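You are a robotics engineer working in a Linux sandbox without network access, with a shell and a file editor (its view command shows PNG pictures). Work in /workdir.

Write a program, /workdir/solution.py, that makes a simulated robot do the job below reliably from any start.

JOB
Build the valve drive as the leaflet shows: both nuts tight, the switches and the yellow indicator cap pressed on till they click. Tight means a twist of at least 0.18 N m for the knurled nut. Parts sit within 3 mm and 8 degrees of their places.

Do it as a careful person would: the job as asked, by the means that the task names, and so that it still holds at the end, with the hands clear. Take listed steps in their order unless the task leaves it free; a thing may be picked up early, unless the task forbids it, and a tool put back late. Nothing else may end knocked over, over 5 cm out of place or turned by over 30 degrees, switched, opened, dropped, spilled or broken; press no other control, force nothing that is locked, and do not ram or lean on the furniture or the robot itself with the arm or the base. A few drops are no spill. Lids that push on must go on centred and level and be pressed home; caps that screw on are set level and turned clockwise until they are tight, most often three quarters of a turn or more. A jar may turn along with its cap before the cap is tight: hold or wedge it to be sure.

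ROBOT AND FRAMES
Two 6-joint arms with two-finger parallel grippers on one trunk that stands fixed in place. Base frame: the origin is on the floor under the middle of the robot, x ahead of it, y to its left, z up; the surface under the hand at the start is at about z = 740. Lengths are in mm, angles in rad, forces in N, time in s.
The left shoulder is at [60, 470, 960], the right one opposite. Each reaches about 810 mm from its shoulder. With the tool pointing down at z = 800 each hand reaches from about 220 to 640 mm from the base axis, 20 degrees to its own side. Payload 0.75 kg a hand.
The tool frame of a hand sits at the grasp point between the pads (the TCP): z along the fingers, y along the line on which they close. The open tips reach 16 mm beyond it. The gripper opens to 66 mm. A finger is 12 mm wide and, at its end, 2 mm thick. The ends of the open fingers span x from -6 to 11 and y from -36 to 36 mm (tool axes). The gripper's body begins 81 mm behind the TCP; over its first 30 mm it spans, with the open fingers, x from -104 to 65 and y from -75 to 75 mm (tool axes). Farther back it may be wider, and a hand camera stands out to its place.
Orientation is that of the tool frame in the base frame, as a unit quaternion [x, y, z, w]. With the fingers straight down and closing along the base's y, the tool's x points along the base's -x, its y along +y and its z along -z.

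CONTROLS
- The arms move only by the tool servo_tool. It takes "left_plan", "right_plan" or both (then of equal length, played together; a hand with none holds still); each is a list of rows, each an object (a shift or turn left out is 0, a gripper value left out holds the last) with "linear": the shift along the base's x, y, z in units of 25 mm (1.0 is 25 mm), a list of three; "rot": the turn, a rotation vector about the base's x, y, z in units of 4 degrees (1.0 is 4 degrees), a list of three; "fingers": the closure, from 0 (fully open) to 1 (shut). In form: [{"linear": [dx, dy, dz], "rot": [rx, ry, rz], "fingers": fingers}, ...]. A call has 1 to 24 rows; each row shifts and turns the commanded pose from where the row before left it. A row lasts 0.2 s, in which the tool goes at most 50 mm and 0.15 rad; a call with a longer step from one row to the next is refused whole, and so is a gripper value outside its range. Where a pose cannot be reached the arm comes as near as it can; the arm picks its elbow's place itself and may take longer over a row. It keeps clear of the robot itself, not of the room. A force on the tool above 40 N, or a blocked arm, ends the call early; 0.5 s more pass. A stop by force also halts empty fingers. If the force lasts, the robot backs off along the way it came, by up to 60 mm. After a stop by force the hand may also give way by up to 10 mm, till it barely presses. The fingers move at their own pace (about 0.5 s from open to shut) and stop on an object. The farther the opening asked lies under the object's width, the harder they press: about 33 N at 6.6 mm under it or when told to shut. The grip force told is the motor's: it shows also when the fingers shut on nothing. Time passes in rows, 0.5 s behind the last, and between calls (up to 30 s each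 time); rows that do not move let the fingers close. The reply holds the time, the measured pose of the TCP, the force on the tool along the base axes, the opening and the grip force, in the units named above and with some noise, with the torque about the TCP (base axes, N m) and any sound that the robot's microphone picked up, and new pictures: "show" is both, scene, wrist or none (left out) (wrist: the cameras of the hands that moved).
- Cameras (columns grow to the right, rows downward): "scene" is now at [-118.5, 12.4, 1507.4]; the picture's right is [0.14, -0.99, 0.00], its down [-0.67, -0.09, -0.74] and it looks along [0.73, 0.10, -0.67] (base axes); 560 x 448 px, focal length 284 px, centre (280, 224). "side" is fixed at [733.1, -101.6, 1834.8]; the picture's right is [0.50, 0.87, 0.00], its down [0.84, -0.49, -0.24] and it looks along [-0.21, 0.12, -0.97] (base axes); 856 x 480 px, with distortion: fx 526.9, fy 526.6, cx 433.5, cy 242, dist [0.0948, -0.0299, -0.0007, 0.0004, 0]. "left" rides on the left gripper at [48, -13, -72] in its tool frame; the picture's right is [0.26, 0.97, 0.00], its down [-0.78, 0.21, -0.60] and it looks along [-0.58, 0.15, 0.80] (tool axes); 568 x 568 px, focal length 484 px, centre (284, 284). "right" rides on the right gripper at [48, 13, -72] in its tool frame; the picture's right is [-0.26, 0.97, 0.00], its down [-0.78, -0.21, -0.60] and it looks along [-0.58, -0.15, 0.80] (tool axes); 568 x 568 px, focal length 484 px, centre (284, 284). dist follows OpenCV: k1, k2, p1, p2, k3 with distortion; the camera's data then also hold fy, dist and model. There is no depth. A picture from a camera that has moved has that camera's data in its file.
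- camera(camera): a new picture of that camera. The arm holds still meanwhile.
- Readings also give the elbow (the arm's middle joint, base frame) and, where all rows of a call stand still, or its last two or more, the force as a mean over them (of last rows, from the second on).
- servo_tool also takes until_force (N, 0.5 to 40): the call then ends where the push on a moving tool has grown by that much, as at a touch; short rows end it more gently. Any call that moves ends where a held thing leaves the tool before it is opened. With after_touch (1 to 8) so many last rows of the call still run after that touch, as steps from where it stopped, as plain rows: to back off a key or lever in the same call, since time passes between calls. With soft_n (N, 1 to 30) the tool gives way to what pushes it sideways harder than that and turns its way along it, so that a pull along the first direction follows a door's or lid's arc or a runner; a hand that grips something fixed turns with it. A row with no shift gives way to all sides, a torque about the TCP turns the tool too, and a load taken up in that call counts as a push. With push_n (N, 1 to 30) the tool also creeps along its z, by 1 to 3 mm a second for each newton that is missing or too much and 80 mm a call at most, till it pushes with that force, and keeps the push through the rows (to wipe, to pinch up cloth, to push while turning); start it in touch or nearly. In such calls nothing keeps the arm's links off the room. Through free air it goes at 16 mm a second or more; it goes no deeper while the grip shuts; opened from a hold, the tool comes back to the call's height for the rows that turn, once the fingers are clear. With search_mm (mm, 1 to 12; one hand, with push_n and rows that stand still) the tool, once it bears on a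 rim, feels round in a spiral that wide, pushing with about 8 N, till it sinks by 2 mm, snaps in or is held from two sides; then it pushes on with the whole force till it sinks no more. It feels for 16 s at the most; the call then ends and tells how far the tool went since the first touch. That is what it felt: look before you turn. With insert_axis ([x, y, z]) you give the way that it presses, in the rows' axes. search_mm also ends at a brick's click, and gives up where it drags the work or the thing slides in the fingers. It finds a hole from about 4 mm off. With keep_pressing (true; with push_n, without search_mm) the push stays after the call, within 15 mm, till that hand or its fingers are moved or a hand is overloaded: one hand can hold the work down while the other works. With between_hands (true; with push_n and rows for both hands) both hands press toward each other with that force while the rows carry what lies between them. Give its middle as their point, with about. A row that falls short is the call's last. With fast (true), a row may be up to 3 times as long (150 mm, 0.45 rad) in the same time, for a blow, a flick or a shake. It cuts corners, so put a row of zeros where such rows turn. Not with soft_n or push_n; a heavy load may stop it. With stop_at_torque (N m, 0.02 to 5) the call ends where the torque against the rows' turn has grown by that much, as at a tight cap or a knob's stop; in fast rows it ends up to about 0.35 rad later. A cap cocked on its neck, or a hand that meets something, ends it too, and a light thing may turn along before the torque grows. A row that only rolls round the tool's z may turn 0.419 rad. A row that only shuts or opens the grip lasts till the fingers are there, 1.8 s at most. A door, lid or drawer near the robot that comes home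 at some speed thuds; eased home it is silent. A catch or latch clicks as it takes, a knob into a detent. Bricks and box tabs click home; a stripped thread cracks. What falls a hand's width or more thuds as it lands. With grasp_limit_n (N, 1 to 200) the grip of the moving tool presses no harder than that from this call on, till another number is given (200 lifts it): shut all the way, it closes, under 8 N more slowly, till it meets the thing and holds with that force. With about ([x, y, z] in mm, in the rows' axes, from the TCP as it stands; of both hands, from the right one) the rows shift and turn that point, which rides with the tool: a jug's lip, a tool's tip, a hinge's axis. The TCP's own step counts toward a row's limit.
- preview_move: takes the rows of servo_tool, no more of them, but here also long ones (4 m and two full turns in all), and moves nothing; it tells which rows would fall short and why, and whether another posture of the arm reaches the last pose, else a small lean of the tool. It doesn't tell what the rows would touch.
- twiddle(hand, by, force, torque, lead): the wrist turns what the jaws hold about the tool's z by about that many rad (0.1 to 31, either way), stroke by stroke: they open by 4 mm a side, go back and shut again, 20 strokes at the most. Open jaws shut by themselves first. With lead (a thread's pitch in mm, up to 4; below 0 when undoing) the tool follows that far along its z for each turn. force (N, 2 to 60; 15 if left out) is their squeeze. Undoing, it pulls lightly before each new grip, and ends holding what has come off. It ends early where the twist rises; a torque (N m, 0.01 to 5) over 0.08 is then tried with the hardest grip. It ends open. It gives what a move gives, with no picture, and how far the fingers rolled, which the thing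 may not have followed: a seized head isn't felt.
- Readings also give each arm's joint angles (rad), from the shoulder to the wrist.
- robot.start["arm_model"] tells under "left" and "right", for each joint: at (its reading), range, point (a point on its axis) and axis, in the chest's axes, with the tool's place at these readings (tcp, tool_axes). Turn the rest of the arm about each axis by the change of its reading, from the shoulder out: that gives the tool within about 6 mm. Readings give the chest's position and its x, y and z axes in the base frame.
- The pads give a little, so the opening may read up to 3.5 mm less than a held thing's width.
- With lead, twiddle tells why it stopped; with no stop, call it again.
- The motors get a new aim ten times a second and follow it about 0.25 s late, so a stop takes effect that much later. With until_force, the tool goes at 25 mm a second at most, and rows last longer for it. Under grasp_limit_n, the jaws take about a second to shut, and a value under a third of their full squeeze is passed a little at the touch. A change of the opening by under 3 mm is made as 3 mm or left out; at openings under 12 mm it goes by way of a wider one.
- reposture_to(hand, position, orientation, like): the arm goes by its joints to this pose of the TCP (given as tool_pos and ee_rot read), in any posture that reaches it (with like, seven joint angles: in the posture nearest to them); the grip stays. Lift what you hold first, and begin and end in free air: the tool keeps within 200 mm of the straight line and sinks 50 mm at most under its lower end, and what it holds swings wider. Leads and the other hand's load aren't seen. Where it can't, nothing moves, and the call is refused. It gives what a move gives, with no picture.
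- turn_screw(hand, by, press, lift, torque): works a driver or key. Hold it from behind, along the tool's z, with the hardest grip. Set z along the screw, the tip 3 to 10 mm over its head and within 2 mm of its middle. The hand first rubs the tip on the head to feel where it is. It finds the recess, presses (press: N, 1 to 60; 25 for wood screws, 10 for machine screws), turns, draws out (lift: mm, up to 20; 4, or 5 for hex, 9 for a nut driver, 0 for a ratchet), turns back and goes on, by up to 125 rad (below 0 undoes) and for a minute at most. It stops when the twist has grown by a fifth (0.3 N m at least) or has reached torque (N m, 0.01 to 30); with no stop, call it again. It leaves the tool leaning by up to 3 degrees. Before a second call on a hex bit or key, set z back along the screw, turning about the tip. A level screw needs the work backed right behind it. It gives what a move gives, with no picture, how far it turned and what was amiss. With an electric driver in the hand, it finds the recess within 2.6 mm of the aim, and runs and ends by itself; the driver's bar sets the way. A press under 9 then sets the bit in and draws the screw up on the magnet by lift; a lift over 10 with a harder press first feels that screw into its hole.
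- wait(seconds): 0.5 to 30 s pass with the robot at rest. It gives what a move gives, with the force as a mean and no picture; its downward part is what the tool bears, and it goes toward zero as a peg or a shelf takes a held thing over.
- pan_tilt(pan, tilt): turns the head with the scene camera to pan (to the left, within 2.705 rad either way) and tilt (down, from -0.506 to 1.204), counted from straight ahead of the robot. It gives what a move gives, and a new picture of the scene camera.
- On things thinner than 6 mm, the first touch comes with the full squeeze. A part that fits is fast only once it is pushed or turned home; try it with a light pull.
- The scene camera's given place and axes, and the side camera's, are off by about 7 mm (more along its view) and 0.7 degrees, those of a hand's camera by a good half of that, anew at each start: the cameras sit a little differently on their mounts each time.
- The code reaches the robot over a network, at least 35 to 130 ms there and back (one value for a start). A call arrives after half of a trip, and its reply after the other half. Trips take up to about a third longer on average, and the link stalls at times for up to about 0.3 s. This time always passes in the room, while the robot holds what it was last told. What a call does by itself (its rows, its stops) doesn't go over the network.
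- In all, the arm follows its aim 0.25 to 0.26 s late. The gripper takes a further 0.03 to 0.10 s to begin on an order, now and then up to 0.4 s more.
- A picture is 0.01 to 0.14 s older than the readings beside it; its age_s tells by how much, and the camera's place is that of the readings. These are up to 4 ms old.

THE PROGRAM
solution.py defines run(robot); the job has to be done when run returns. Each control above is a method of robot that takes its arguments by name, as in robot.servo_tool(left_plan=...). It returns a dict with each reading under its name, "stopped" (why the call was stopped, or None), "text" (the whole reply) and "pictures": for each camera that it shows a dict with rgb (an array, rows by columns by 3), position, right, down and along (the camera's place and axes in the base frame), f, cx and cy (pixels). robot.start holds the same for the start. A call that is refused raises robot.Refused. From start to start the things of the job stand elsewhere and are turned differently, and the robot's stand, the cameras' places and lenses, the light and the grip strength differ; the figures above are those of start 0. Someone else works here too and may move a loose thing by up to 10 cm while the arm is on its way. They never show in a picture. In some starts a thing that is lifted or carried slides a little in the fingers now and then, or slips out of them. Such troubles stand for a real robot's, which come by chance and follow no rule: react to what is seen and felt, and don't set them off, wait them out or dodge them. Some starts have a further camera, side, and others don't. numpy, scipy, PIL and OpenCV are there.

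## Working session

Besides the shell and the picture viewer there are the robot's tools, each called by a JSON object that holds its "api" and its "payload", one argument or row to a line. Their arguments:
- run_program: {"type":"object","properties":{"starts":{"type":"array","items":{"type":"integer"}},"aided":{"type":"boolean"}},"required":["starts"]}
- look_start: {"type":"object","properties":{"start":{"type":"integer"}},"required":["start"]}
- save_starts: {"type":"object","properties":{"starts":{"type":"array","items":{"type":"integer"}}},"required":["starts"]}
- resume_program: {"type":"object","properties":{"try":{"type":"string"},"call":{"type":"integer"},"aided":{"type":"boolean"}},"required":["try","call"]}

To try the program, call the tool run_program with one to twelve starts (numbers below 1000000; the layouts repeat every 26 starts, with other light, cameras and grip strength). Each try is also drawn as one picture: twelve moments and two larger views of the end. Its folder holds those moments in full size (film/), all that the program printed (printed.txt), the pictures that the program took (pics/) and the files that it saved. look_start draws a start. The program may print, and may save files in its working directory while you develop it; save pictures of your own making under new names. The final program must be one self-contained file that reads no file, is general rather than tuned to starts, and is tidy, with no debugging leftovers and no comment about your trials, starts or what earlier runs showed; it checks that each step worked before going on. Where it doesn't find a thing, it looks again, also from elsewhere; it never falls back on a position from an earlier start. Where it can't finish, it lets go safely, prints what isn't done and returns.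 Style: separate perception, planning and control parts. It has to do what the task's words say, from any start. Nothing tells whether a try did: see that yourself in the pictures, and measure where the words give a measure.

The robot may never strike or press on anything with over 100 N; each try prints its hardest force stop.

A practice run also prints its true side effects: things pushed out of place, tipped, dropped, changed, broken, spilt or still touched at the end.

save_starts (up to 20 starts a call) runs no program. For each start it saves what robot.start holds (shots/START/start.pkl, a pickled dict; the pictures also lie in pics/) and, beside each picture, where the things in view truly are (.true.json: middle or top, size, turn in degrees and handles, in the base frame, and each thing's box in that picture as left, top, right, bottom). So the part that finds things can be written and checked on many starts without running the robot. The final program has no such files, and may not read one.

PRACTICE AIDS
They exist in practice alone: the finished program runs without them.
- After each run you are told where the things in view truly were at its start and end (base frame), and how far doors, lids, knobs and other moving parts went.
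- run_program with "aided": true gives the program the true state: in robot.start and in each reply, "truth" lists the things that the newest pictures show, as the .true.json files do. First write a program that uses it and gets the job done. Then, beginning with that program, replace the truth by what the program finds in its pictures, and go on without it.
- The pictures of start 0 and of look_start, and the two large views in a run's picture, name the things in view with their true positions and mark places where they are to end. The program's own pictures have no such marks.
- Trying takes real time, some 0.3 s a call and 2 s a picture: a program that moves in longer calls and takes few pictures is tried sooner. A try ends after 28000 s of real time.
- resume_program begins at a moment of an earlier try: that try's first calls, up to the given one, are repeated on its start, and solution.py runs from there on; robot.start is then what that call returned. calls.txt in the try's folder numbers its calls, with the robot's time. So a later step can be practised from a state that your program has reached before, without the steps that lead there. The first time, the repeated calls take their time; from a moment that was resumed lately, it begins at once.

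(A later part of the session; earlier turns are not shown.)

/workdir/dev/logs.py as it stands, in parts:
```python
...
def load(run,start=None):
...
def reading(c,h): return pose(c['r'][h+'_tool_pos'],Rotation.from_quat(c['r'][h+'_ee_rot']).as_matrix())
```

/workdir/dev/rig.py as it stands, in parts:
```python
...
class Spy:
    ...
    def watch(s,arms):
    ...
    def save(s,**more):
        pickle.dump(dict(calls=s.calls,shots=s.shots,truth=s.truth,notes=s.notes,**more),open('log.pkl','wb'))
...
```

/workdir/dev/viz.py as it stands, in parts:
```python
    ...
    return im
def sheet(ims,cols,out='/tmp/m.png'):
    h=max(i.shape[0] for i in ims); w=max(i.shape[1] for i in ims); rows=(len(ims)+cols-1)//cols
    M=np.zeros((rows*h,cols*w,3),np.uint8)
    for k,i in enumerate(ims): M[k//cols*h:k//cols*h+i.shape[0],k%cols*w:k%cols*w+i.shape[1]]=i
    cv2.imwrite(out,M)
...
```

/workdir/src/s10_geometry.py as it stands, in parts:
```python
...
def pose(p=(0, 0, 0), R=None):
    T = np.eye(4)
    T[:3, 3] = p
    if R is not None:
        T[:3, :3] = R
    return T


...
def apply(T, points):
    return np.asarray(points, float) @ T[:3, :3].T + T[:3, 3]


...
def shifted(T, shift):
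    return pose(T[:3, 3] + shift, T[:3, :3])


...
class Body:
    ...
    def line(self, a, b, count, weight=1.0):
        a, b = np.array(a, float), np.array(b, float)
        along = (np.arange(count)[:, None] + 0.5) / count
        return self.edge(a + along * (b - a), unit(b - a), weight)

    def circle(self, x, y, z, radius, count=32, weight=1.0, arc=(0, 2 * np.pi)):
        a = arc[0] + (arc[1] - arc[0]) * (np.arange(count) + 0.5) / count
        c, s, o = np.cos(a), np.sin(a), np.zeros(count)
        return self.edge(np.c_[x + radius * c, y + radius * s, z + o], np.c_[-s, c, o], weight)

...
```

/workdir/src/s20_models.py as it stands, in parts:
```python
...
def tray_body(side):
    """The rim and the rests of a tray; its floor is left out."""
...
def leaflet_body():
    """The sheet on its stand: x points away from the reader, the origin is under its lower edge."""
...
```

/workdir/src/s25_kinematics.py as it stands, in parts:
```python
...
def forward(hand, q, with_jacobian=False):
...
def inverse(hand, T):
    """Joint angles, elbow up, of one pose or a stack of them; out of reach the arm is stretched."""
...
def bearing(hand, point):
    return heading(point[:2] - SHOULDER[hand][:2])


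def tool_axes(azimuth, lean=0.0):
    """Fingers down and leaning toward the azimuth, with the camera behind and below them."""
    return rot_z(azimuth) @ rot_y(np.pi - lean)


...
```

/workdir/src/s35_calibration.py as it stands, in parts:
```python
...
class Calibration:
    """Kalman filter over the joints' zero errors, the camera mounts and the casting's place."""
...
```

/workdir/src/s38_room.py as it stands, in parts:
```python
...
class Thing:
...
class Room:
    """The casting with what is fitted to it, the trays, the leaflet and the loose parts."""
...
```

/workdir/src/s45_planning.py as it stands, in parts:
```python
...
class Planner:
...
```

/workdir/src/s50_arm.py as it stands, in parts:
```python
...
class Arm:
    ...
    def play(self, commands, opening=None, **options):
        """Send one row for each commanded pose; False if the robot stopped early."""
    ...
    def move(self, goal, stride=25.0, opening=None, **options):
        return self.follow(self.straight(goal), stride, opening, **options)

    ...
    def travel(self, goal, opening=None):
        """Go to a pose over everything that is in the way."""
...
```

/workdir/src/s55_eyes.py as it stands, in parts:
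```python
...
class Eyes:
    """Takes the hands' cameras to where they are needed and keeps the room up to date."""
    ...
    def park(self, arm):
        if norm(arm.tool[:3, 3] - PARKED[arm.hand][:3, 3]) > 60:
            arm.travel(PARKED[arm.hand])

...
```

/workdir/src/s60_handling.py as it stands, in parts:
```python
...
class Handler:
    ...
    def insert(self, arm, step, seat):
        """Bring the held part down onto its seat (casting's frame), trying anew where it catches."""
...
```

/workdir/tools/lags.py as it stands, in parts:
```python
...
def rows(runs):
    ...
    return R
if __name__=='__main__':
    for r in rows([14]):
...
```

```bash
cd /workdir && cat runs/014_start2/notes.txt | cut -c1-170 | head -120; tail -5 runs/014_start2/calls.txt; ls runs/014_start2 runs/014_start2/film; cat tools/lagfit.py
```

```text
40 53s [('red gear', np.float64(0.76)), ('white gear', np.float64(0.98)), ('yellow gear', np.float64(0.98)), ('sleeve', np.float64(0.89)), ('sleeve', np.float64(0.89)), (
40 53s == motor left True lean 0 [ 4.2  0.  24.5]
43 59s look [-1.5  5.9  2.1 -0.3  0.5 -6.8] 0.94
45 63s at grasp [-0.7  0.7 -0.5  0.2 -0.1 -0. ]
46 64s closed 26.60 28 [-0.9  0.7 -0.9  0.3  0.  -0. ]
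48 65s in hand [-0.3  0.2 -1.5 -0.1 -0.3 -0.1] 26.60
50 69s in hand [-0.3  0.2 -1.3  0.   0.1  0.1] 26.60
50 69s casting True [ 0.1  0.5  0.   0.2  0.2 -0.2]
52 71s in hand [-0.3  0.2 -1.2 -0.1  0.2 -0. ] 26.60
52 71s casting True [ 0.1  0.1  0.1  0.   0.  -0. ]
53 72s aim True [ 0.4  0.2  6.9 -0.1 -0.1 -0. ]
54 73s lower -2.00 [ 0.2 -0.2  0.5 -0.2 -0.1  0. ] [-0.6  0.9  8.8] None
55 74s lower -2.00 [ 0.  -0.4  0.5 -0.2 -0.1  0. ] [-6.8  9.2  6.7] None
59 77s seen [-0.2 -0.1 -1.   0.1  0.2  0.1]
59 77s == white gear left True lean 0 [ 4.2  0.  23.5]
61 81s look [-1.1  5.6  1.1  0.  -0.2  0.7] 0.98
63 84s at grasp [-0.5  0.8  0.9 -0.  -0.1 -0.2]
64 85s closed 9.90 11 [-0.4  1.  -0.2  0.1 -0.2 -0.2]
66 86s in hand [-0.5  0.  -0.7  0.2 -0.3 -0.3] 9.90
68 90s in hand [-0.5 -0.  -0.7  0.1 -0.  -0.3] 9.90
68 90s casting True [ 0.3  0.3 -0.3  0.1 -0.   0. ]
70 91s in hand [-0.6  0.  -0.6  0.1 -0.1 -0.4] 9.90
70 91s casting True [ 0.1  0.  -0.1  0.  -0.   0. ]
73 94s aim False [ 1.6  0.6 38.2  0.4 -0.2  0.1]
74 95s lower 30.00 [ 0.7 -0.6 32.6  0.1 -0.2  0.3] [ 2.1 -1.9 12.1] None
75 97s lower -2.00 [ 0.7 -0.5 -0.2  0.3  0.   0.2] [-1.3  1.8  8.6] None
79 101s seen [ 0.3  0.  -0.1  0.1 -0.2  1.4]
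79 101s == yellow gear left True lean 0 [ 3.6 -2.1 23.5]
81 105s look [-0.4  6.5  0.5  0.1  0.1  0.8] 0.98
83 109s at grasp [ 0.2  0.1  0.9  0.  -0.2 -0.2]
84 110s closed 9.90 11 [-0.1  0.2  0.3  0.  -0.4  0.1]
86 111s in hand [-0.5  0.  -0.4  0.1  0.3 -0. ] 9.90
88 115s in hand [-0.7  0.  -0.1  0.   0.3  0.1] 9.90
88 115s casting True [ 0.3  0.1 -0.2  0.  -0.  -0. ]
90 116s in hand [-0.6  0.  -0.3 -0.1  0.4  0. ] 9.90
90 116s casting True [-0.  0. -0.  0. -0. -0.]
91 117s aim True [ 0.2  0.4 32.3 -0.   0.   0.4]
92 118s lower 23.00 [ 0.7  0.5 23.1 -0.2 -0.1  0. ] [-1.   0.2  2.3] None
93 120s lower -2.00 [ 0.5  0.2 -0.1 -0.4  0.1  0. ] [1.2 0.1 8. ] None
97 124s seen [ 0.5  0.4 -0.9 -0.2  0.1 -1.7]
97 124s == red gear left True lean 0 [ 4.2  0.  23.5]
99 128s look [-2.2 -0.5 -0.4 -0.1  0.3  0. ] 0.94
101 133s at grasp [ 0.1  1.2 -0.2  0.1  0.2  0.1]
102 134s closed 9.90 11 [ 0.1  1.6 -0.2  0.1  0.2  0.1]
104 136s in hand [-0.3  0.  -0.9  0.3 -0.2  1. ] 9.90
106 139s in hand [-0.3  0.1 -0.8 -0.1 -0.1  0.9] 9.90
106 139s casting True [-0.5 -0.6  0.2 -0.2  0.1 -0. ]
108 141s in hand [-0.4  0.1 -0.8  0.  -0.1  0.9] 9.90
108 141s casting True [-0.2 -0.1  0.1 -0.   0.  -0. ]
111 144s aim False [-0.2  2.1 24.5  0.2 -0.1  0.1]
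112 145s lower 16.00 [-0.1 -0.3 18.7  0.1 -0.1 -0.1] [-8.7  8.6  2.4] None
113 146s lower -2.00 [0.6 0.2 2.1 0.1 0.1 0.1] [ 2.1 -3.1  1.5] None
114 148s lower 34.00 [ 0.1  1.8 32.5  0.2  0.1  0.1] [ 0.9 -0.7 -6.7] None
116 149s in hand [-0.3  0.  -0.8 -0.1  0.4  1.6] 9.90
116 149s casting True [-0.1 -0.1 -0.  -0.   0.  -0. ]
117 150s aim True [-0.1  0.1 26.7  0.2 -0.1  0. ]
118 152s lower 16.00 [ 0.2  0.2 14.7 -0.   0.1  0.1] [ 2.4 -2.8  2.8] None
119 153s lower -2.00 [ 0.3 -0.1 -0.1 -0.  -0.2 -0.2] [0.6 0.1 9.9] None
123 157s seen [-0.  -0.1 -0.3 -0.2 -0.  -1.8]
123 157s == output wheel left True lean 4 [ 5.2  0.9 51. ]
125 162s look [-2.3  3.4  0.5  0.2  0.5  0.9] 0.86
129 167s at grasp [-0.5 -0.5 -0.4  0.1 -0.   0.1]
130 168s closed 8.70 10 [-0.  -0.8 -0.2 -0.1 -0.2 -0.1]
132 170s in hand [ 0.   0.5 -0.7 -0.6  0.3  0.1] 8.70
134 173s in hand [ 0.1  0.4 -0.9 -0.4  0.2  0.1] 8.70
134 173s casting True [ 0.4  0.5 -0.2  0.1 -0.  -0. ]
136 175s in hand [ 0.   0.3 -0.8 -0.4  0.1  0.2] 8.70
136 175s casting True [ 0.1  0.2 -0.1  0.  -0.  -0. ]
139 178s aim False [-0.5 -0.5 26.4 -0.1 -0.2  0. ]
140 179s lower 16.50 [ 0.2 -0.1 17.8 -0.3  0.2  0.1] [ 1.6 -1.2  3.6] None
141 180s lower -2.00 [ 0.4  0.2 -0.  -0.1  0.   0.3] [-0.8  0.8  5.7] None
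145 185s seen [ 0.   0.3 -0.6 -0.1  0.2  0.4]
145 185s == sleeve left True lean 0 [ 4.2  0.  46. ]
147 188s look [-0.4  0.3 -0.5  0.2 -0.1  0. ] 0.91
149 191s at grasp [-0.2 -0.8 -0.6  0.2 -0.  -0.1]
150 192s closed 16.70 18 [ 0.  -0.3 -1.   0.1 -0.1 -0.7]
152 194s in hand [ 0.   0.7 -0.6 -1.2  0.3 -0. ] 16.70
154 197s in hand [-0.1  0.7 -0.6 -1.1  0.3 -0. ] 16.70
154 197s casting True [-0.1 -0.   0.5 -0.   0.   0. ]
156 199s in hand [-0.   0.7 -0.6 -1.1  0.3 -0. ] 16.70
156 199s casting True [-0.1 -0.1  0.2 -0.   0.   0. ]
159 201s aim False [ 0.5  1.9 72.8  0.6  0.  -0. ]
160 203s lower 64.00 [ 0.4 -0.  64.5  0.1 -0.1  0. ] [-0.1  1.1  3. ] None
161 206s lower -2.00 [ 0.6 -0.4 -0.1 -0.3 -0.2  0.4] [ 1.2 -0.2  3.8] None
165 209s seen [ 0.2 -0.2 -1.3  0.1 -0.3 -0. ]
165 209s == sleeve left True lean 0 [ 4.2  0.  46. ]
167 213s look [ 1.4  6.5 -0.3  0.1  0.3  0. ] 0.89
172 219s SETBACK the fingers did not get round the sleeve
172 219s == sleeve left True lean 0 [ 4.2  0.  46. ]
174 221s look [ 0.4 -0.1  0.   0.   0.   0. ] 0.89
177 226s at grasp [ 0.4  0.3  0.2 -0.  -0.1 -0.1]
178 227s closed 16.70 18 [ 0.5  0.2 -0.1 -0.1 -0.2 -0.1]
180 229s in hand [-0.2  0.5 -0.4 -0.8  0.3  0. ] 16.70
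182 231s in hand [-0.4  0.7 -0.  -1.   0.3  0. ] 16.70
182 231s casting True [ 0.4  0.2 -0.4  0.1 -0.   0. ]
184 233s in hand [-0.4  0.7  0.  -1.   0.3  0. ] 16.70
184 233s casting True [ 0.   0.1 -0.2  0.   0.   0. ]
187 236s aim False [-0.6  0.4 72.9  0.1  0.  -0. ]
188 237s lower 64.00 [-0.1  0.1 62.9  0.1  0.  -0.1] [-0.2 -0.2  2.3] None
189 239s lower -2.00 [ 0.6 -0.3 -1.4  0.  -0.1  0.3] [0.7 0.  9.8] None
193 243s seen [ 0.  -0.3 -1.2  0.  -0.3  0. ]
193 243s == top plate right False lean 44 [ 8.1 -0.  15.4]
196 251s look [ 0.9  0.9 -2.2 -0.1 -0.3  0. ] 0.82
200 256s at grasp [-0.3 -0.9 -0.5  0.  -0.1  0. ]
201 257s closed 51.30 52 [-0.1 -0.9 -0.5 -0.1 -0.2 -0.1]
203 258s in hand [-0.  -0.1 -0.2  0.  -0.   0. ] 51.30
205 263s in hand [-0.1 -0.1 -0.1  0.1 -0.   0. ] 51.30
207 266s down 1.50 [-0.2  0.8 -0.2  0.6  0.2 -0. ]
208 267s down 4.00 [ 0.1  1.7 -0.7  0.6  0.3  0.1]
211 270s == top plate left True lean 0 [ 4.2  0.  13.5]
214 280s look [ 0.2  0.5 -3.7  3.   0.3 -0.1] 0.82
216 284s at grasp [-0.7  0.6  0.4  0.1 -0.1 -0.3]
217 285s closed 51.30 52 [-0.8  0.9  0.3  0.2  0.1 -0.2]
219 287s in hand [ 0.   0.1 -0.8  0.  -0.1 -0.1] 51.30
222 293s in hand [ 0.1 -0.1 -0.9 -0.6 -0.  -0.3] 51.30
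222 293s casting False [0. 0. 0. 0. 0. 0.]
224 295s in hand [ 0.2 -0.1 -1.  -0.3 -0.1 -0.3] 51.30
224 295s casting False [0. 0. 0. 0. 0. 0.]
227 298s aim False [ 0.6  0.2 36.4  0.2 -0.   0.4]
228 299s lower 27.50 [-0.1 -0.3 28.1 -0.  -0.1 -0.1] [ 1.2 -0.9  2.5] None
231 302.5 s servo_tool
232 304.3 s servo_tool
233 305.2 s servo_tool
234 305.3 s camera
235 308.7 s servo_tool
runs/014_start2:
calls.txt
film
film.png
log.pkl
notes.txt
pics
printed.txt
solution.py

runs/014_start2/film:
00_0s.png
01_14s.png
02_38s.png
03_57s.png
04_75s.png
05_98s.png
06_117s.png
07_148s.png
08_175s.png
09_208s.png
10_263s.png
11_309s.png
import sys; sys.path.insert(0,'/workdir/tools')
from lags import *
R=[r for r in rows([int(a) for a in sys.argv[1].split(',')]) if not set(r['stack'])&{'lower','grip','set_down','press','stroke','search'} and np.abs(r['path'][-1]-r['path'][0]).max()>1e-4]
def feats(q): return np.array([1,np.sin(q[1]),np.sin(q[1]+q[2]),np.sin(q[1]+q[2]+q[4])])
def predict(x,r):
    f=x[:6]; g=feats(r['q']); sag=np.array([0,x[6:10]@g,x[10:14]@g,0,x[14]+x[15]*g[3],0]); f=f+np.array([x[16],x[17],x[18],0,0,0])*(g[1]-.5)
    q=r['q0'].copy()
    for c in r['path']: q=np.clip(q,c-(sag+f)*1e-3,c-(sag-f)*1e-3)
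    return q
def res(x):
    out=[]
    for r in R:
        e=r['J']@(r['q']-predict(x,r)); b=rot_z(-SIDE[r['h']]*r['q'][0]); out.append(np.r_[b@e[:3],b@e[3:]*200])
    return np.array(out)
for r in R: r['J']=forward(r['h'],r['q'],True)[1]
x0=np.r_[1.8,13,6.5,2,2,1.5,-19,0,0,0,-7,0,0,0,-3,0,0,0,0]
print(len(R),res(x0).std(0).round(2))
s=least_squares(lambda x:np.r_[res(x).ravel(),(x-x0)*.05],x0,loss='soft_l1',diff_step=1e-2,max_nfev=15); np.set_printoptions(precision=2); print(s.x); E=res(s.x); print(E.std(0))
for key in dict.fromkeys((r['start'],r['h']) for r in R):
    I=[i for i,r in enumerate(R) if (r['start'],r['h'])==key]; e=E[I]
    if len(I)>8: print(key,len(I),'mean',e.mean(0),'sd',e.std(0),'lag1',[round(np.corrcoef(e[1:,k],e[:-1,k])[0,1],1) for k in range(6)])
if len(sys.argv)>2:
  np.set_printoptions(precision=1)
  for r,e in zip(R,E):
    if r['start']==int(sys.argv[2]) and r['h']=='left' and 55<r['n']<150: print(r['n'],'%-8s'%[s for s in r['stack'] if s not in('play','follow','move','<genexpr>')][0],e,r['q'][:3])
```

View /workdir/runs/014_start2/film.png

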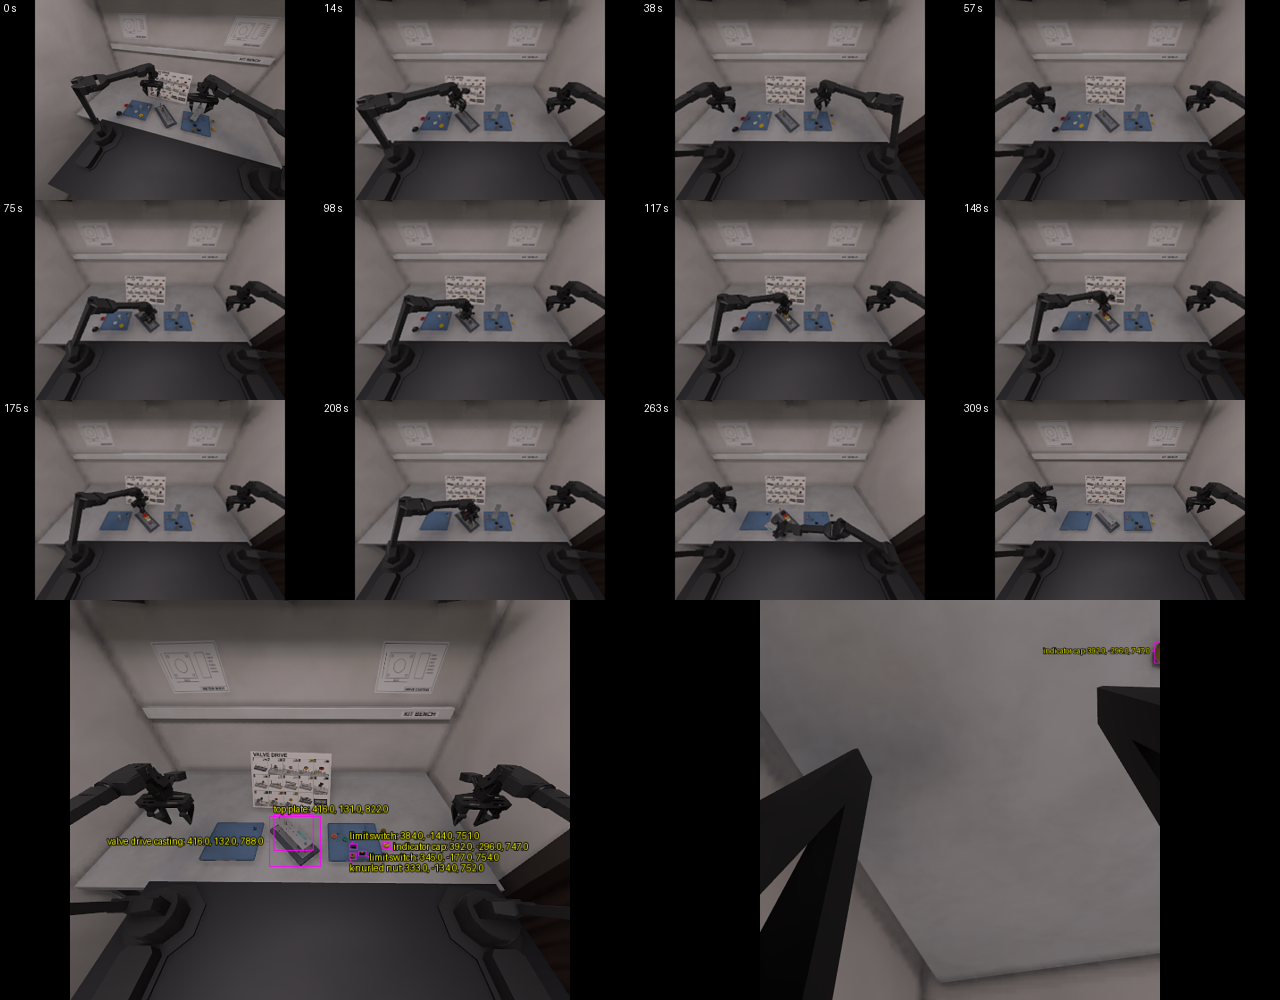

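```bash
cd /workdir && tail -12 runs/014_start2/notes.txt | cut -c1-170; python3 - <<'E'
import sys; sys.path.insert(0,'/workdir/dev')
from logs import *
D=load(14,2)
c=D['calls'][-2]; print(c['r']['text'][:1800]); print(c['r'].keys())
for k,v in D['truth'].items(): print(k,[ (t['centre'],t['size'],t.get('yaw'),t.get('foot_top_z')) for t in v])
E
```

```text
216 284s at grasp [-0.7  0.6  0.4  0.1 -0.1 -0.3]
217 285s closed 51.30 52 [-0.8  0.9  0.3  0.2  0.1 -0.2]
219 287s in hand [ 0.   0.1 -0.8  0.  -0.1 -0.1] 51.30
222 293s in hand [ 0.1 -0.1 -0.9 -0.6 -0.  -0.3] 51.30
222 293s casting False [0. 0. 0. 0. 0. 0.]
224 295s in hand [ 0.2 -0.1 -1.  -0.3 -0.1 -0.3] 51.30
224 295s casting False [0. 0. 0. 0. 0. 0.]
227 298s aim False [ 0.6  0.2 36.4  0.2 -0.   0.4]
228 299s lower 27.50 [-0.1 -0.3 28.1 -0.  -0.1 -0.1] [ 1.2 -0.9  2.5] None
229 300s lower 12.00 [ 0.1 -0.6 11.8 -0.  -0.1  0. ] [ 1.  -0.3  2.4] None
230 302s lower -2.00 [ 0.3 -0.6  0.1 -0.  -0.1 -0. ] [0.6 0.2 4. ] None
234 305s seen [-0.3 -0.6 -0.9  0.2 -0.2 -0. ]
taken
dict_keys(['stopped', 'text', 'taken', 'truth'])
valve drive casting [([416.0, 132.0, 788.0], [250.0, 110.0, 95.0], 42.0, [740.0, 835.0])]
drive motor [([375.0, 94.0, 778.0], [28.0, 28.0, 29.0], -48.0, [764.0, 793.0])]
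small gear [([391.0, 109.0, 793.0], [29.0, 29.0, 15.0], 40.0, [785.0, 801.0])]
medium gear [([408.0, 125.0, 800.0], [35.0, 35.0, 15.0], 101.0, [792.0, 808.0])]
large gear [([428.0, 143.0, 807.0], [41.0, 41.0, 15.0], -118.0, [799.0, 814.0])]
output wheel [([450.0, 163.0, 817.0], [47.0, 47.0, 69.0], -167.0, [782.0, 851.0])]
top plate [([416.0, 131.0, 822.0], [220.0, 52.0, 13.0], 42.0, [816.0, 829.0])]
spacer sleeve [([344.0, 67.0, 790.0], [18.0, 18.0, 52.0], 70.0, [764.0, 816.0]), ([486.0, 196.0, 790.0], [18.0, 18.0, 52.0], 47.0, [764.0, 816.0])]
switch cam [([421.0, -110.0, 749.0], [23.0, 27.0, 9.0], -76.0, [745.0, 754.0]), ([437.0, -59.0, 749.0], [23.0, 27.0, 9.0], -174.0, [745.0, 754.0])]
knurled nut [([473.0, -303.0, 747.0], [26.0, 26.0, 14.0], -129.0, [740.0, 754.0]), ([333.0, -134.0, 752.0], [26.0, 26.0, 14.0], -163.0, [745.0, 759.0])]
limit switch [([345.0, -177.0, 754.0], [28.0, 12.0, 19.0], -90.0, [745.0, 764.0]), ([384.0, -144.0, 751.0], [28.0, 12.0, 19.0], 80.0, [745.0, 757.0])]
indicator cap [([392.0, -296.0, 747.0], [26.0, 26.0, 15.0], 116.0, [740.0, 755.0])]
```

```bash
cd /workdir && cat > dev/trial.py <<'E'
from rig import *
def setup(robot):
    robot=Spy(robot); room=Room(Calibration()); planner=Planner(room)
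    arms={h:Arm(robot,h,planner) for h in HANDS}; robot.watch(arms); eyes=Eyes(robot,arms,planner)
    def log(*a): robot.notes.append('%d %.0fs '%(robot.n,robot.t)+' '.join('%.2f'%x if isinstance(x,float) else str(x) for x in a))
    for m in list(sys.modules.values()):
        if getattr(m,'__name__','')[:1]=='s' and m.__name__[1:3].isdigit(): m.log=log
    return robot,room,planner,arms,eyes,log
def restore(robot,run,fitted=None):
    "state at the end of an earlier try"
    D=pickle.load(open(glob.glob('/workdir/runs/%s*/log.pkl'%run)[0],'rb'))
    robot,room,planner,arms,eyes,log=setup(robot); cal=room.calibration; cal.__dict__.update(D['cal'].__dict__)
    by={k.name:k for k in KINDS}; room.casting_found=True; robot.n=D.get('n',len(D['calls']))
    room.trays={k:Thing(tray_body(k),T,quality=.8) for k,T in D['trays'].items()}; room.leaflet=Thing(leaflet_body(),D['leaflet'])
    room.parts=[Thing(by[n].body,T,by[n],.8) for n,T in D['parts']]
    for i in D.get('fitted',fitted):
        p=Thing(STEPS[i].kind.body,pose(),STEPS[i].kind); room.parts.append(p); room.fit(STEPS[i],p)
    for h,a in arms.items():
        if 'arms' in D:
            s=D['arms'][h]; held=s.pop('held'); a.__dict__.update(s); a.held=None if held is None else room.parts[held]
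        else: a.command=D['calls'][-1]['cmd'][h]; a.synced=True
    if 'greys' in D: eyes.greys=D['greys']
    return robot,room,planner,arms,eyes,log
def finish(robot,room,eyes=None,**more):
    arms={h:dict({k:v for k,v in a.__dict__.items() if k in('command','synced','bias','width','gripped','in_hand')},held=room.parts.index(a.held) if a.held in room.parts else None) for h,a in robot.arms.items()}
    if eyes: more['greys']=eyes.greys
    robot.save(cal=room.calibration,trays={k:t.pose for k,t in room.trays.items()},leaflet=room.leaflet.pose if room.leaflet else None,parts=[(q.kind.name,q.pose) for q in room.parts],
        fitted=[STEPS.index(s) for s in room.fitted],arms=arms,n=robot.n,**more)
    open('notes.txt','w').write('\n'.join(robot.notes)+'\n')
E
cat > solution.py <<'E'
import sys; sys.path.insert(0,'/workdir/dev')
from trial import *
def run(robot):
    robot,room,planner,arms,eyes,log=restore(robot,'014_start2',range(8)); H=Handler(eyes); cal=room.calibration
    rng=np.random.default_rng(1); arm=arms['right']
    try:
        for spot,lean in (((480,-430),0),((640,-440),35)):
            R=tool_axes(bearing('right',np.array(spot)),lean*DEG); T=pose(np.r_[spot,BENCH_Z]-R@TIP,R)
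            robot.tag='go'; arm.travel(shifted(T,40*Z),0); arm.move(shifted(T,8*Z),10); arm.move(shifted(T,-2*Z),4,learn=0)
            robot.tag='stiff%d'%lean; base=inverse('right',arm.command); J=forward('right',arm.joints,True)[1]
            K=np.array([250,265,227,40,80,20.])
            for i in range(26):
                F=np.r_[rng.uniform(-5,5,2)*(i>3),-rng.uniform(8,22) if i>3 else -5*(i+1),0,0,0]*1e-3
                q=base+J.T@F/K+(i>3)*rng.uniform(-1,1,6)*[.006,.003,.003,.02,.01,.02]
                arm.play([forward('right',q)]*4)
                log(i,arm.force,F[:3]*1e3,(inverse('right',arm.command)-arm.joints)*1e3,apply(arm.tool,TIP),arm.stopped)
                if arm.stopped: break
            robot.tag='go'; arm.move(shifted(T,40*Z),10,learn=0)
        eyes.park(arm)
    except Exception: print(traceback.format_exc()[-700:])
    finish(robot,room,eyes)
E
```

```text
(no output)
```

{"api": "resume_program", "payload": {
  "try": "014_start2",
  "call": 235,
  "aided": true
}}

```text
start 2: the program ran to its end; ended at 397 s after 61 calls; force stops 0; side effects: none; picture: runs/015_start2/film.png
truly, at the start (base frame, mm): valve drive casting middle [416.0, 132.0, 788.0], turned 42.0 degrees; drive motor middle [431.0, 496.0, 759.0], turned -103.0 degrees; small gear middle [382.0, 415.0, 752.0], turned -26.0 degrees; medium gear middle [353.0, 349.0, 752.0], turned 23.0 degrees; large gear middle [433.0, 554.0, 747.0], turned -72.0 degrees; output wheel middle [305.0, 552.0, 774.0], turned 162.0 degrees; top plate middle [524.0, -161.0, 757.0], turned 158.0 degrees; spacer sleeve middle [438.0, 302.0, 771.0], turned 4.0 degrees; switch cam middle [421.0, -110.0, 749.0], turned -76.0 degrees; spacer sleeve middle [426.0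, 379.0, 771.0], turned 27.0 degrees; switch cam middle [437.0, -59.0, 749.0], turned -174.0 degrees; knurled nut middle [473.0, -303.0, 747.0], turned -129.0 degrees; limit switch middle [345.0, -177.0, 754.0], turned -90.0 degrees; knurled nut middle [333.0, -134.0, 752.0], turned -163.0 degrees; limit switch middle [384.0, -144.0, 751.0], turned 80.0 degrees; indicator cap middle [392.0, -296.0, 747.0], turned 116.0 degrees
truly, at the end (base frame, mm): valve drive casting middle [416.0, 132.0, 788.0], turned 42.0 degrees; drive motor middle [375.0, 94.0, 778.0], turned -48.0 degrees; small gear middle [391.0, 109.0, 793.0], turned 40.0 degrees; medium gear middle [408.0, 125.0, 800.0], turned 101.0 degrees; large gear middle [428.0, 143.0, 807.0], turned -118.0 degrees; output wheel middle [450.0, 163.0, 817.0], turned -167.0 degrees; top plate middle [416.0, 131.0, 822.0], turned 42.0 degrees; spacer sleeve middle [486.0, 196.0, 790.0], turned 47.0 degrees; switch cam middle [421.0, -110.0, 749.0], turned -76.0 degrees; spacer sleeve middle [344.0, 67.0, 790.0], turned 70.0 degrees; switch cam middle [437.0, -59.0, 749.0], turned -174.0 degrees; knurled nut middle [473.0, -303.0, 747.0], turned -129.0 degrees; limit switch middle [345.0, -177.0, 754.0], turned -90.0 degrees; knurled nut middle [333.0, -134.0, 752.0], turned -163.0 degrees; limit switch middle [384.0, -144.0, 751.0], turned 80.0 degrees; indicator cap middle [392.0, -296.0, 747.0], turned 116.0 degrees
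```

```bash
cd /workdir && cut -c1-150 runs/015_start2/notes.txt; cat runs/015_start2/printed.txt
```

```text
239 315s 0 [ 2.6 -1.  10.1] [ 0.  0. -5.] [ 2.7  7.5  5.4  3.6 -6.3  3.4] [ 481.5 -430.5  739.7] None
240 317s 1 [ 4.6 -0.3 18.4] [  0.  -0. -10.] [ 3.1 15.7  9.2  3.7 -2.8  3.7] [ 481.7 -430.7  739.5] None
241 318s 2 [ 6.1 -1.3 22.2] [ -0.  -0. -15.] [ 3.7 25.  11.5  0.7  1.1  6.4] [ 481.6 -430.6  739.5] None
242 319s 3 [ 5.8  0.4 24.8] [  0.   0. -20.] [ 4.9 33.  16.1 -2.5  2.1  9.9] [ 481.6 -430.6  739.4] None
243 321s 4 [ 4.7 -2.  23.5] [  1.2   2.8 -16.6] [14.2 24.6  8.4  5.  -7.9 13. ] [ 481.7 -430.5  739.4] None
244 322s 5 [-3.5 -2.1 21.1] [  3.5   0.9 -11.6] [  9.9  17.9  -0.3  10.2 -12.2  16.3] [ 481.7 -430.6  739.5] None
245 323s 6 [ 1.2 -3.4 16.3] [  1.8   2.9 -10.7] [15.  16.2 -1.9 15.4  6.3 12.8] [ 481.5 -430.5  739.6] None
246 325s 7 [ 6.3  1.3 15.7] [-0.3 -2.3 -8.1] [-1.4 16.7  6.  -5.4 -2.  -6.3] [ 481.6 -430.7  739.7] None
247 326s 8 [-7.1 -3.6 20.9] [  3.1   4.6 -10.1] [ 14.1  18.   -2.4  10.1 -13.9   6.8] [ 481.6 -430.5  739.5] None
248 328s 9 [ 0.2 -1.6 25.5] [  4.2   3.3 -20.4] [11.5 29.8  8.  -4.3  0.4 -8. ] [ 481.7 -430.5  739.4] None
249 329s 10 [-3.7  1.1 25.5] [  3.3  -3.4 -13.3] [ -5.6  22.7  -1.  -12.  -10.5  -2.4] [ 481.7 -430.7  739.4] None
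250 330s 11 [ 2.6  0.7 21.7] [ -0.8  -3.9 -16.9] [-9.6 31.2 14.3  0.9 13.8 -1.1] [ 481.5 -430.7  739.5] None
251 332s 12 [-1.8  1.2 27.1] [  3.1  -1.6 -15.6] [ -6.9  26.8   4.3  -2.6 -12.6 -12.3] [ 481.8 -430.8  739.4] None
252 333s 13 [-2.2 -1.1 16.9] [ 2.6  2.  -9.8] [ 3.9 16.1 -1.6  8.3  0.9 16.1] [ 481.6 -430.5  739.6] None
253 334s 14 [ 0.5  0.3 20.2] [  2.3  -1.3 -14.3] [ -3.8  21.8   1.4  -3.1  -2.7 -13.6] [ 481.6 -430.6  739.5] None
254 336s 15 [ 4.3 -4.2 25.7] [  0.8   4.7 -18.8] [20.2 33.1 10.8 17.6  6.5 10.5] [ 481.6 -430.4  739.4] None
255 337s 16 [ 7.3  2.2 14.5] [ -4.2  -0.1 -11. ] [-0.1 23.3 14.7 -6.3 17.4  1.4] [ 481.1 -430.7  739.7] None
256 338s 17 [ 6.9 -2.6 20.3] [ -3.5   4.6 -13.6] [14.9 28.6 10.8 11.2  4.3  6.3] [ 481.2 -430.4  739.6] None
257 340s 18 [ 4.7 -2.1 21.4] [ -2.7   3.4 -13.5] [21.  26.5 12.8 -1.6  4.9  6.7] [ 481.2 -430.5  739.6] None
258 341s 19 [-3.9 -0.1 27.5] [  4.4  -3.  -21.8] [-2.1 33.3  8.5 -5.5 -7.6 -9.7] [ 481.4 -430.7  739.4] None
259 342s 20 [10.5  2.1 26.6] [ -4.8  -0.1 -21.6] [ -1.   41.3  24.8  -0.6  22.6 -18.5] [ 481.3 -430.8  739.3] None
260 344s 21 [ 4.  -3.  22.1] [ -2.    5.  -11.7] [21.  21.4 12.6 10.7  0.5 18. ] [ 481.3 -430.5  739.5] None
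261 345s 22 [ 2.6  0.7 20.5] [ -4.7  -0.5 -13.2] [ 5.7 23.7 16.4 -3.   9.1  8.9] [ 481.2 -430.7  739.5] None
262 346s 23 [ 1.9 -0.3 29.8] [  1.1   3.6 -18.3] [10.4 28.  12.8  5.9 -9.6  5.6] [ 481.4 -430.8  739.3] None
263 348s 24 [-0.5 -2.1 21.2] [  0.4   2.7 -15.4] [14.1 22.5  8.5  4.4 -0.3 -7.9] [ 481.3 -430.6  739.5] None
264 349s 25 [-7.4  2.1 24. ] [  4.5  -3.5 -15.1] [-11.1  23.5   1.8 -14.8 -18.3   0.9] [ 481.4 -430.8  739.4] None
269 358s 0 [-17.2  -1.7  20.7] [-0.  0. -5.] [ -1.   17.8 -13.3  38.   -0.5 -39.8] [ 640.7 -440.4  742.2] None
270 359s 1 [-13.7   0.5  23.8] [  0.  -0. -10.] [ -0.9  27.9  -3.5  35.3   2.9 -36.9] [ 640.7 -440.3  742. ] None
271 360s 2 [-7.9  0.5 25.9] [ -0.  -0. -15.] [ 0.9 38.6  3.6  1.9 11.1 -5.4] [ 640.7 -440.2  741.9] None
272 362s 3 [-7.   0.2 30.5] [ -0.  -0. -20.] [ -0.7  49.1  11.1  34.7  18.5 -35.9] [ 640.7 -440.4  741.7] None
273 363s 4 [-4.8  1.6 29.1] [ -1.8  -4.8 -19.6] [-15.5  47.1  17.2  15.1  19.2 -15.4] [ 640.8 -440.3  741.7] None
274 364s 5 [-4.   0.6 30.9] [ -1.1  -1.6 -20.2] [ -4.2  47.8  16.5  12.9  13.7 -17.4] [ 640.8 -440.2  741.7] None
275 366s 6 [-1.6  0.  24.6] [ -0.3  -4.1 -16.8] [-6.6 40.  11.8  6.2 17.7 -0. ] [ 640.6 -440.4  741.9] None
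276 367s 7 [-12.2   1.3  24.1] [ 1.9 -3.4 -8.3] [ -9.2  25.2  -8.2 -32.9  -3.4  32.5] [ 640.9 -440.3  741.9] None
277 368s 8 [-5.4  1.5 24. ] [ -4.3  -3.3 -11.9] [ -6.6  35.6   5.4  17.4  19.  -26.1] [ 640.6 -440.3  741.8] None
278 370s 9 [-14.8  -2.3  21.8] [-0.4  3.4 -8.8] [ 6.6 26.2 -4.9  7.9 -0.4 -5.8] [ 640.6 -440.2  742.1] None
279 371s 10 [-17.1  -0.9  25.2] [ 1.5  0.8 -8.9] [  0.1  22.3 -10.4 -32.5  -9.6  35. ] [ 640.8 -440.   741.9] None
280 372s 11 [-5.6 -0.7 19.2] [-4.4  1.4 -8.7] [-0.5 26.1 -0.4  0.4 15.8 -0.9] [ 640.6 -440.1  742.1] None
281 374s 12 [-5.1 -0.1 26.4] [ -2.2   3.2 -18.4] [ 3.6 49.4 13.7 -6.2 22.3 -1.6] [ 640.6 -440.   741.8] None
282 375s 13 [-5.5  0.4 26.1] [ -2.6  -0.1 -15.3] [  0.2  41.3   6.4  26.9  12.8 -25.8] [ 640.7 -440.3  741.8] None
283 376s 14 [-12.9   0.9  22.8] [  0.2  -2.  -10.4] [ -2.4  28.2  -3.2 -26.7  -3.4  24.6] [ 640.7 -440.1  742. ] None
284 378s 15 [-4.2 -0.7 28.5] [ -4.5   3.3 -19.4] [ 15.   51.6  16.8 -17.9  21.9  13.3] [ 640.7 -440.   741.7] None
285 379s 16 [-8.4 -0.6 21. ] [ -1.2   1.8 -10.9] [ 2.2 30.6  0.5  1.6 12.4 -3.4] [ 640.7 -440.1  742. ] None
286 381s 17 [-6.3 -0.6 30.1] [  3.3  -1.4 -21.2] [ 0.5 51.9  7.6  0.4  8.7  4.7] [ 640.7 -440.1  741.7] None
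287 382s 18 [ 1.4  1.2 25.4] [ -2.5  -4.  -14.7] [ -5.5  38.6  12.5 -24.5   9.2  33.5] [ 640.7 -440.1  741.8] None
288 383s 19 [-4.9 -0.1 23.9] [ -0.3  -2.3 -12. ] [ -0.6  34.9   1.8  13.5  10.8 -13.9] [ 640.8 -440.1  741.9] None
289 385s 20 [-10.1   0.4  28.6] [ -1.8   0.4 -13.6] [ -1.6  39.2   1.6  32.4   6.8 -29. ] [ 640.8 -440.   741.7] None
290 386s 21 [-7.8 -2.5 29.4] [ -2.9   4.9 -18.2] [16.7 44.1 12.9  0.6 22.7 13.1] [ 640.9 -439.9  741.7] None
291 387s 22 [-10.8  -0.8  23.5] [ -1.9   0.1 -11.7] [ -2.   32.6   0.6  22.9   7.3 -26.4] [ 640.8 -440.   741.9] None
292 389s 23 [-16.6  -0.9  26.6] [  3.    1.4 -15.9] [ 7.9 36.1 -3.7 -4.1  2.7 13.6] [ 640.8 -440.   741.8] None
293 390s 24 [-11.8   0.3  29.7] [  0.7  -3.7 -18. ] [-6.2 43.2 10.8 -5.8  9.3 13.4] [ 640.9 -440.1  741.6] None
294 391s 25 [-14.9   0.6  31.4] [  4.2  -3.4 -18.6] [ -7.   41.4   4.1 -37.7  -0.8  39.7] [ 640.9 -440.1  741.6] None
```

```bash
cd /workdir && cat > tools/stiff.py <<'E'
import sys; sys.path.insert(0,'/workdir/dev')
from logs import *
np.set_printoptions(precision=2)
D=load(15,2)
for tag in ('stiff0','stiff35'):
    C=[c for c in D['calls'] if c['tag']==tag]; L=[];TAU=[]
    for c in C:
        q=inverse('right',reading(c,'right')); J=forward('right',q,True)[1]
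        W=np.r_[np.array(c['r']['right_force']),np.array(c['r']['right_wrist_torque'])*1e3]
        L.append(np.linalg.solve(J,gap(c['cmd']['right'],reading(c,'right')))); TAU.append(-J.T@W*1e-3)
    L=np.array(L); TAU=np.array(TAU); print(tag,q)
    for j in range(6):
        A=np.c_[L[:,j],np.ones(len(L))]; k=np.linalg.lstsq(A,TAU[:,j],rcond=None)[0]
        print(j,'K %.1f offset %.2f lead0 %.1f res %.2f sdlead %.1f corr %.2f'%(k[0],k[1],-k[1]/k[0]*1e3,(TAU[:,j]-A@k).std(),L[:,j].std()*1e3,np.corrcoef(L[:,j],TAU[:,j])[0,1]))
E
python3 tools/stiff.py
```

```text
stiff0 [ 0.1   0.6   1.78 -0.    0.71  0.04]
0 K 68.3 offset -0.02 lead0 0.3 res 0.30 sdlead 9.2 corr 0.90
1 K 277.8 offset 3.06 lead0 -11.0 res 0.80 sdlead 6.4 corr 0.91
2 K 244.3 offset 2.85 lead0 -11.7 res 0.88 sdlead 7.2 corr 0.89
3 K 43.7 offset 0.06 lead0 -1.3 res 0.15 sdlead 7.5 corr 0.91
4 K 82.8 offset 0.31 lead0 -3.7 res 0.50 sdlead 9.9 corr 0.85
5 K 11.1 offset -0.01 lead0 0.9 res 0.07 sdlead 10.2 corr 0.84
stiff35 [0.05 0.77 1.6  0.04 0.13 0.02]
0 K 68.5 offset -0.18 lead0 2.6 res 0.37 sdlead 6.6 corr 0.77
1 K 278.6 offset 3.37 lead0 -12.1 res 0.74 sdlead 7.9 corr 0.95
2 K 213.9 offset 3.51 lead0 -16.4 res 0.77 sdlead 10.4 corr 0.94
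3 K -0.7 offset -0.01 lead0 -18.1 res 0.08 sdlead 22.7 corr -0.19
4 K 103.6 offset 0.64 lead0 -6.1 res 0.53 sdlead 8.5 corr 0.86
5 K 1.2 offset -0.01 lead0 4.5 res 0.07 sdlead 24.6 corr 0.37
```

```bash
cd /workdir && cat tools/lags.py && cat > tools/lagplot.py <<'E'
import sys; sys.path.insert(0,'/workdir/tools')
from lags import *
import matplotlib; matplotlib.use('Agg'); import matplotlib.pyplot as plt
R=[r for r in rows([int(a) for a in sys.argv[1].split(',')]) if not set(r['stack'])&{'lower','grip','set_down','press','stroke','search'} and np.abs(r['path'][-1]-r['path'][0]).max()>1e-4]
def lag(q):
    s2,s23,s235=np.sin(np.cumsum(q[[1,2,4]]))
    return np.array([0,-10.8-12.3*s2-4.6*s23-10.9*s235,-.8-1.1*s2-6*s23+9.5*s235,0,.3+1.2*s235,0])*1e-3,(np.array([2.1,14.2,6.9,3.9,2.6,2.7])+np.array([3.3,10.5,.7,0,0,0])*(s2-.5))*1e-3
keys=[k for k in dict.fromkeys((r['start'],r['h']) for r in R) if sum((r['start'],r['h'])==k for r in R)>20]
fig,ax=plt.subplots(len(keys),2,figsize=(14,3*len(keys)))
for a,key in zip(ax,keys):
    E=[];N=[];M=[]
    for r in R:
        if (r['start'],r['h'])!=key: continue
        sag,f=lag(r['q']); q=r['q0'].copy()
        for c in r['path']: q=np.clip(q,c-(sag+f),c-(sag-f))
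        E.append(forward(r['h'],r['q'],True)[1]@(r['q']-q)); N.append(r['n']); M.append(len(r['path']))
    E=np.array(E); a[0].plot(N,E[:,:3],'.-'); a[0].set_title(str(key)); a[1].plot(N,E[:,3:]*1e3,'.-'); a[0].bar(N,np.array(M)/10,color='k',alpha=.2,width=1); a[0].grid()
plt.tight_layout(); plt.savefig('/tmp/m.png',dpi=80)
E
python3 tools/lagplot.py 14
```

```text
import sys; sys.path.insert(0,'/workdir/dev')
from logs import *
def rows(runs):
    R=[]
    for D in sum([load(r) for r in runs],[]):
        prev={}
        for c in D['calls']:
            if c['name'] not in('servo_tool','reposture_to'): continue
            for h in HANDS:
                if h+'_plan' not in c['kw'] and c['kw'].get('hand')!=h: continue
                q=np.delete(c['r'][h+'_joint angles'],2); qc=inverse(h,c['cmd'][h])
                if c['name']=='servo_tool' and h in prev and not c['r']['stopped']:
                    plan=c['kw'][h+'_plan']; T=c['cmd'][h].copy(); path=[qc]
                    for r in plan[::-1]:
                        T=pose(T[:3,3]-np.array(r['linear'])*25,rot(-np.array(r['rot'])*4*DEG)@T[:3,:3]); path.append(inverse(h,T))
                    R.append(dict(start=D['start'],n=c['n'],h=h,q=q,q0=prev[h],lead=qc-q,path=np.array(path[::-1]),stack=c['stack'],sag=c['sag'][h],t=c['r']['time_s'],tag=c['tag'],r=c['r']))
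                prev[h]=q
    return R
if __name__=='__main__':
    for r in rows([14]):
        if r['start']==2 and r['h']=='left' and 59<=r['n']<=125:
            print('%3d %-9s'%(r['n'],[s for s in r['stack'] if s not in('play','follow','move','<genexpr>')][0]),'moved',np.round((r['q']-r['q0'])*1e3).astype(int),'lead',np.round(r['lead']*1e3).astype(int),'sag',np.round(r['sag']*1e3).astype(int))Traceback (most recent call last):
  File "/workdir/tools/lagplot.py", line 3, in <module>
    import matplotlib; matplotlib.use('Agg'); import matplotlib.pyplot as plt
    ^^^^^^^^^^^^^^^^^
ModuleNotFoundError: No module named 'matplotlib'
```

```bash
cd /workdir && cat >> dev/viz.py <<'E'
def plot(x,Y,title='',w=640,h=220,lim=None,bars=None):
    Y=np.asarray(Y,float).reshape(len(x),-1); x=np.asarray(x,float); im=np.full((h,w,3),255,np.uint8); lo,hi=lim or (Y.min(),Y.max())
    U=((x-x.min())/max(np.ptp(x),1e-9)*(w-50)+40).astype(int); V=lambda y:np.clip((hi-y)/max(hi-lo,1e-9)*(h-30)+15,0,h).astype(int)
    for y in np.linspace(lo,hi,5): cv2.line(im,(40,int(V(y))),(w,int(V(y))),(200,200,200)); cv2.putText(im,'%.3g'%y,(0,int(V(y))+4),0,.4,(0,0,0))
    if bars is not None:
        for u,b in zip(U,bars): cv2.line(im,(int(u),h),(int(u),int(h-b)),(150,150,150),2)
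    for k,c in zip(range(Y.shape[1]),[(0,0,255),(0,160,0),(255,0,0),(0,160,200),(200,0,200),(160,160,0)]):
        P=np.c_[U,V(Y[:,k])].astype(np.int32); cv2.polylines(im,[P],False,c,1,cv2.LINE_AA)
        for p in P: cv2.circle(im,tuple(map(int,p)),2,c,-1)
    cv2.putText(im,'%s  x %.4g..%.4g'%(title,x.min(),x.max()),(50,12),0,.45,(0,0,0)); return im
E
python3 - <<'E'
import re
s=open('/workdir/tools/lagplot.py').read()
s=s.replace("import matplotlib; matplotlib.use('Agg'); import matplotlib.pyplot as plt\n","").replace("fig,ax=plt.subplots(len(keys),2,figsize=(14,3*len(keys)))\nfor a,key in zip(ax,keys):","ims=[]\nfor key in keys:")
s=s[:s.index("    E=np.array(E)")]+"    E=np.array(E); ims+=[plot(N,E[:,:3],str(key),lim=(-6,6),bars=np.array(M)*2),plot(N,E[:,3:]*1e3,'mrad',lim=(-16,16))]\nsheet(ims,2)\n"
open('/workdir/tools/lagplot.py','w').write(s)
E
python3 tools/lagplot.py 14
```

```text
(no output)
```

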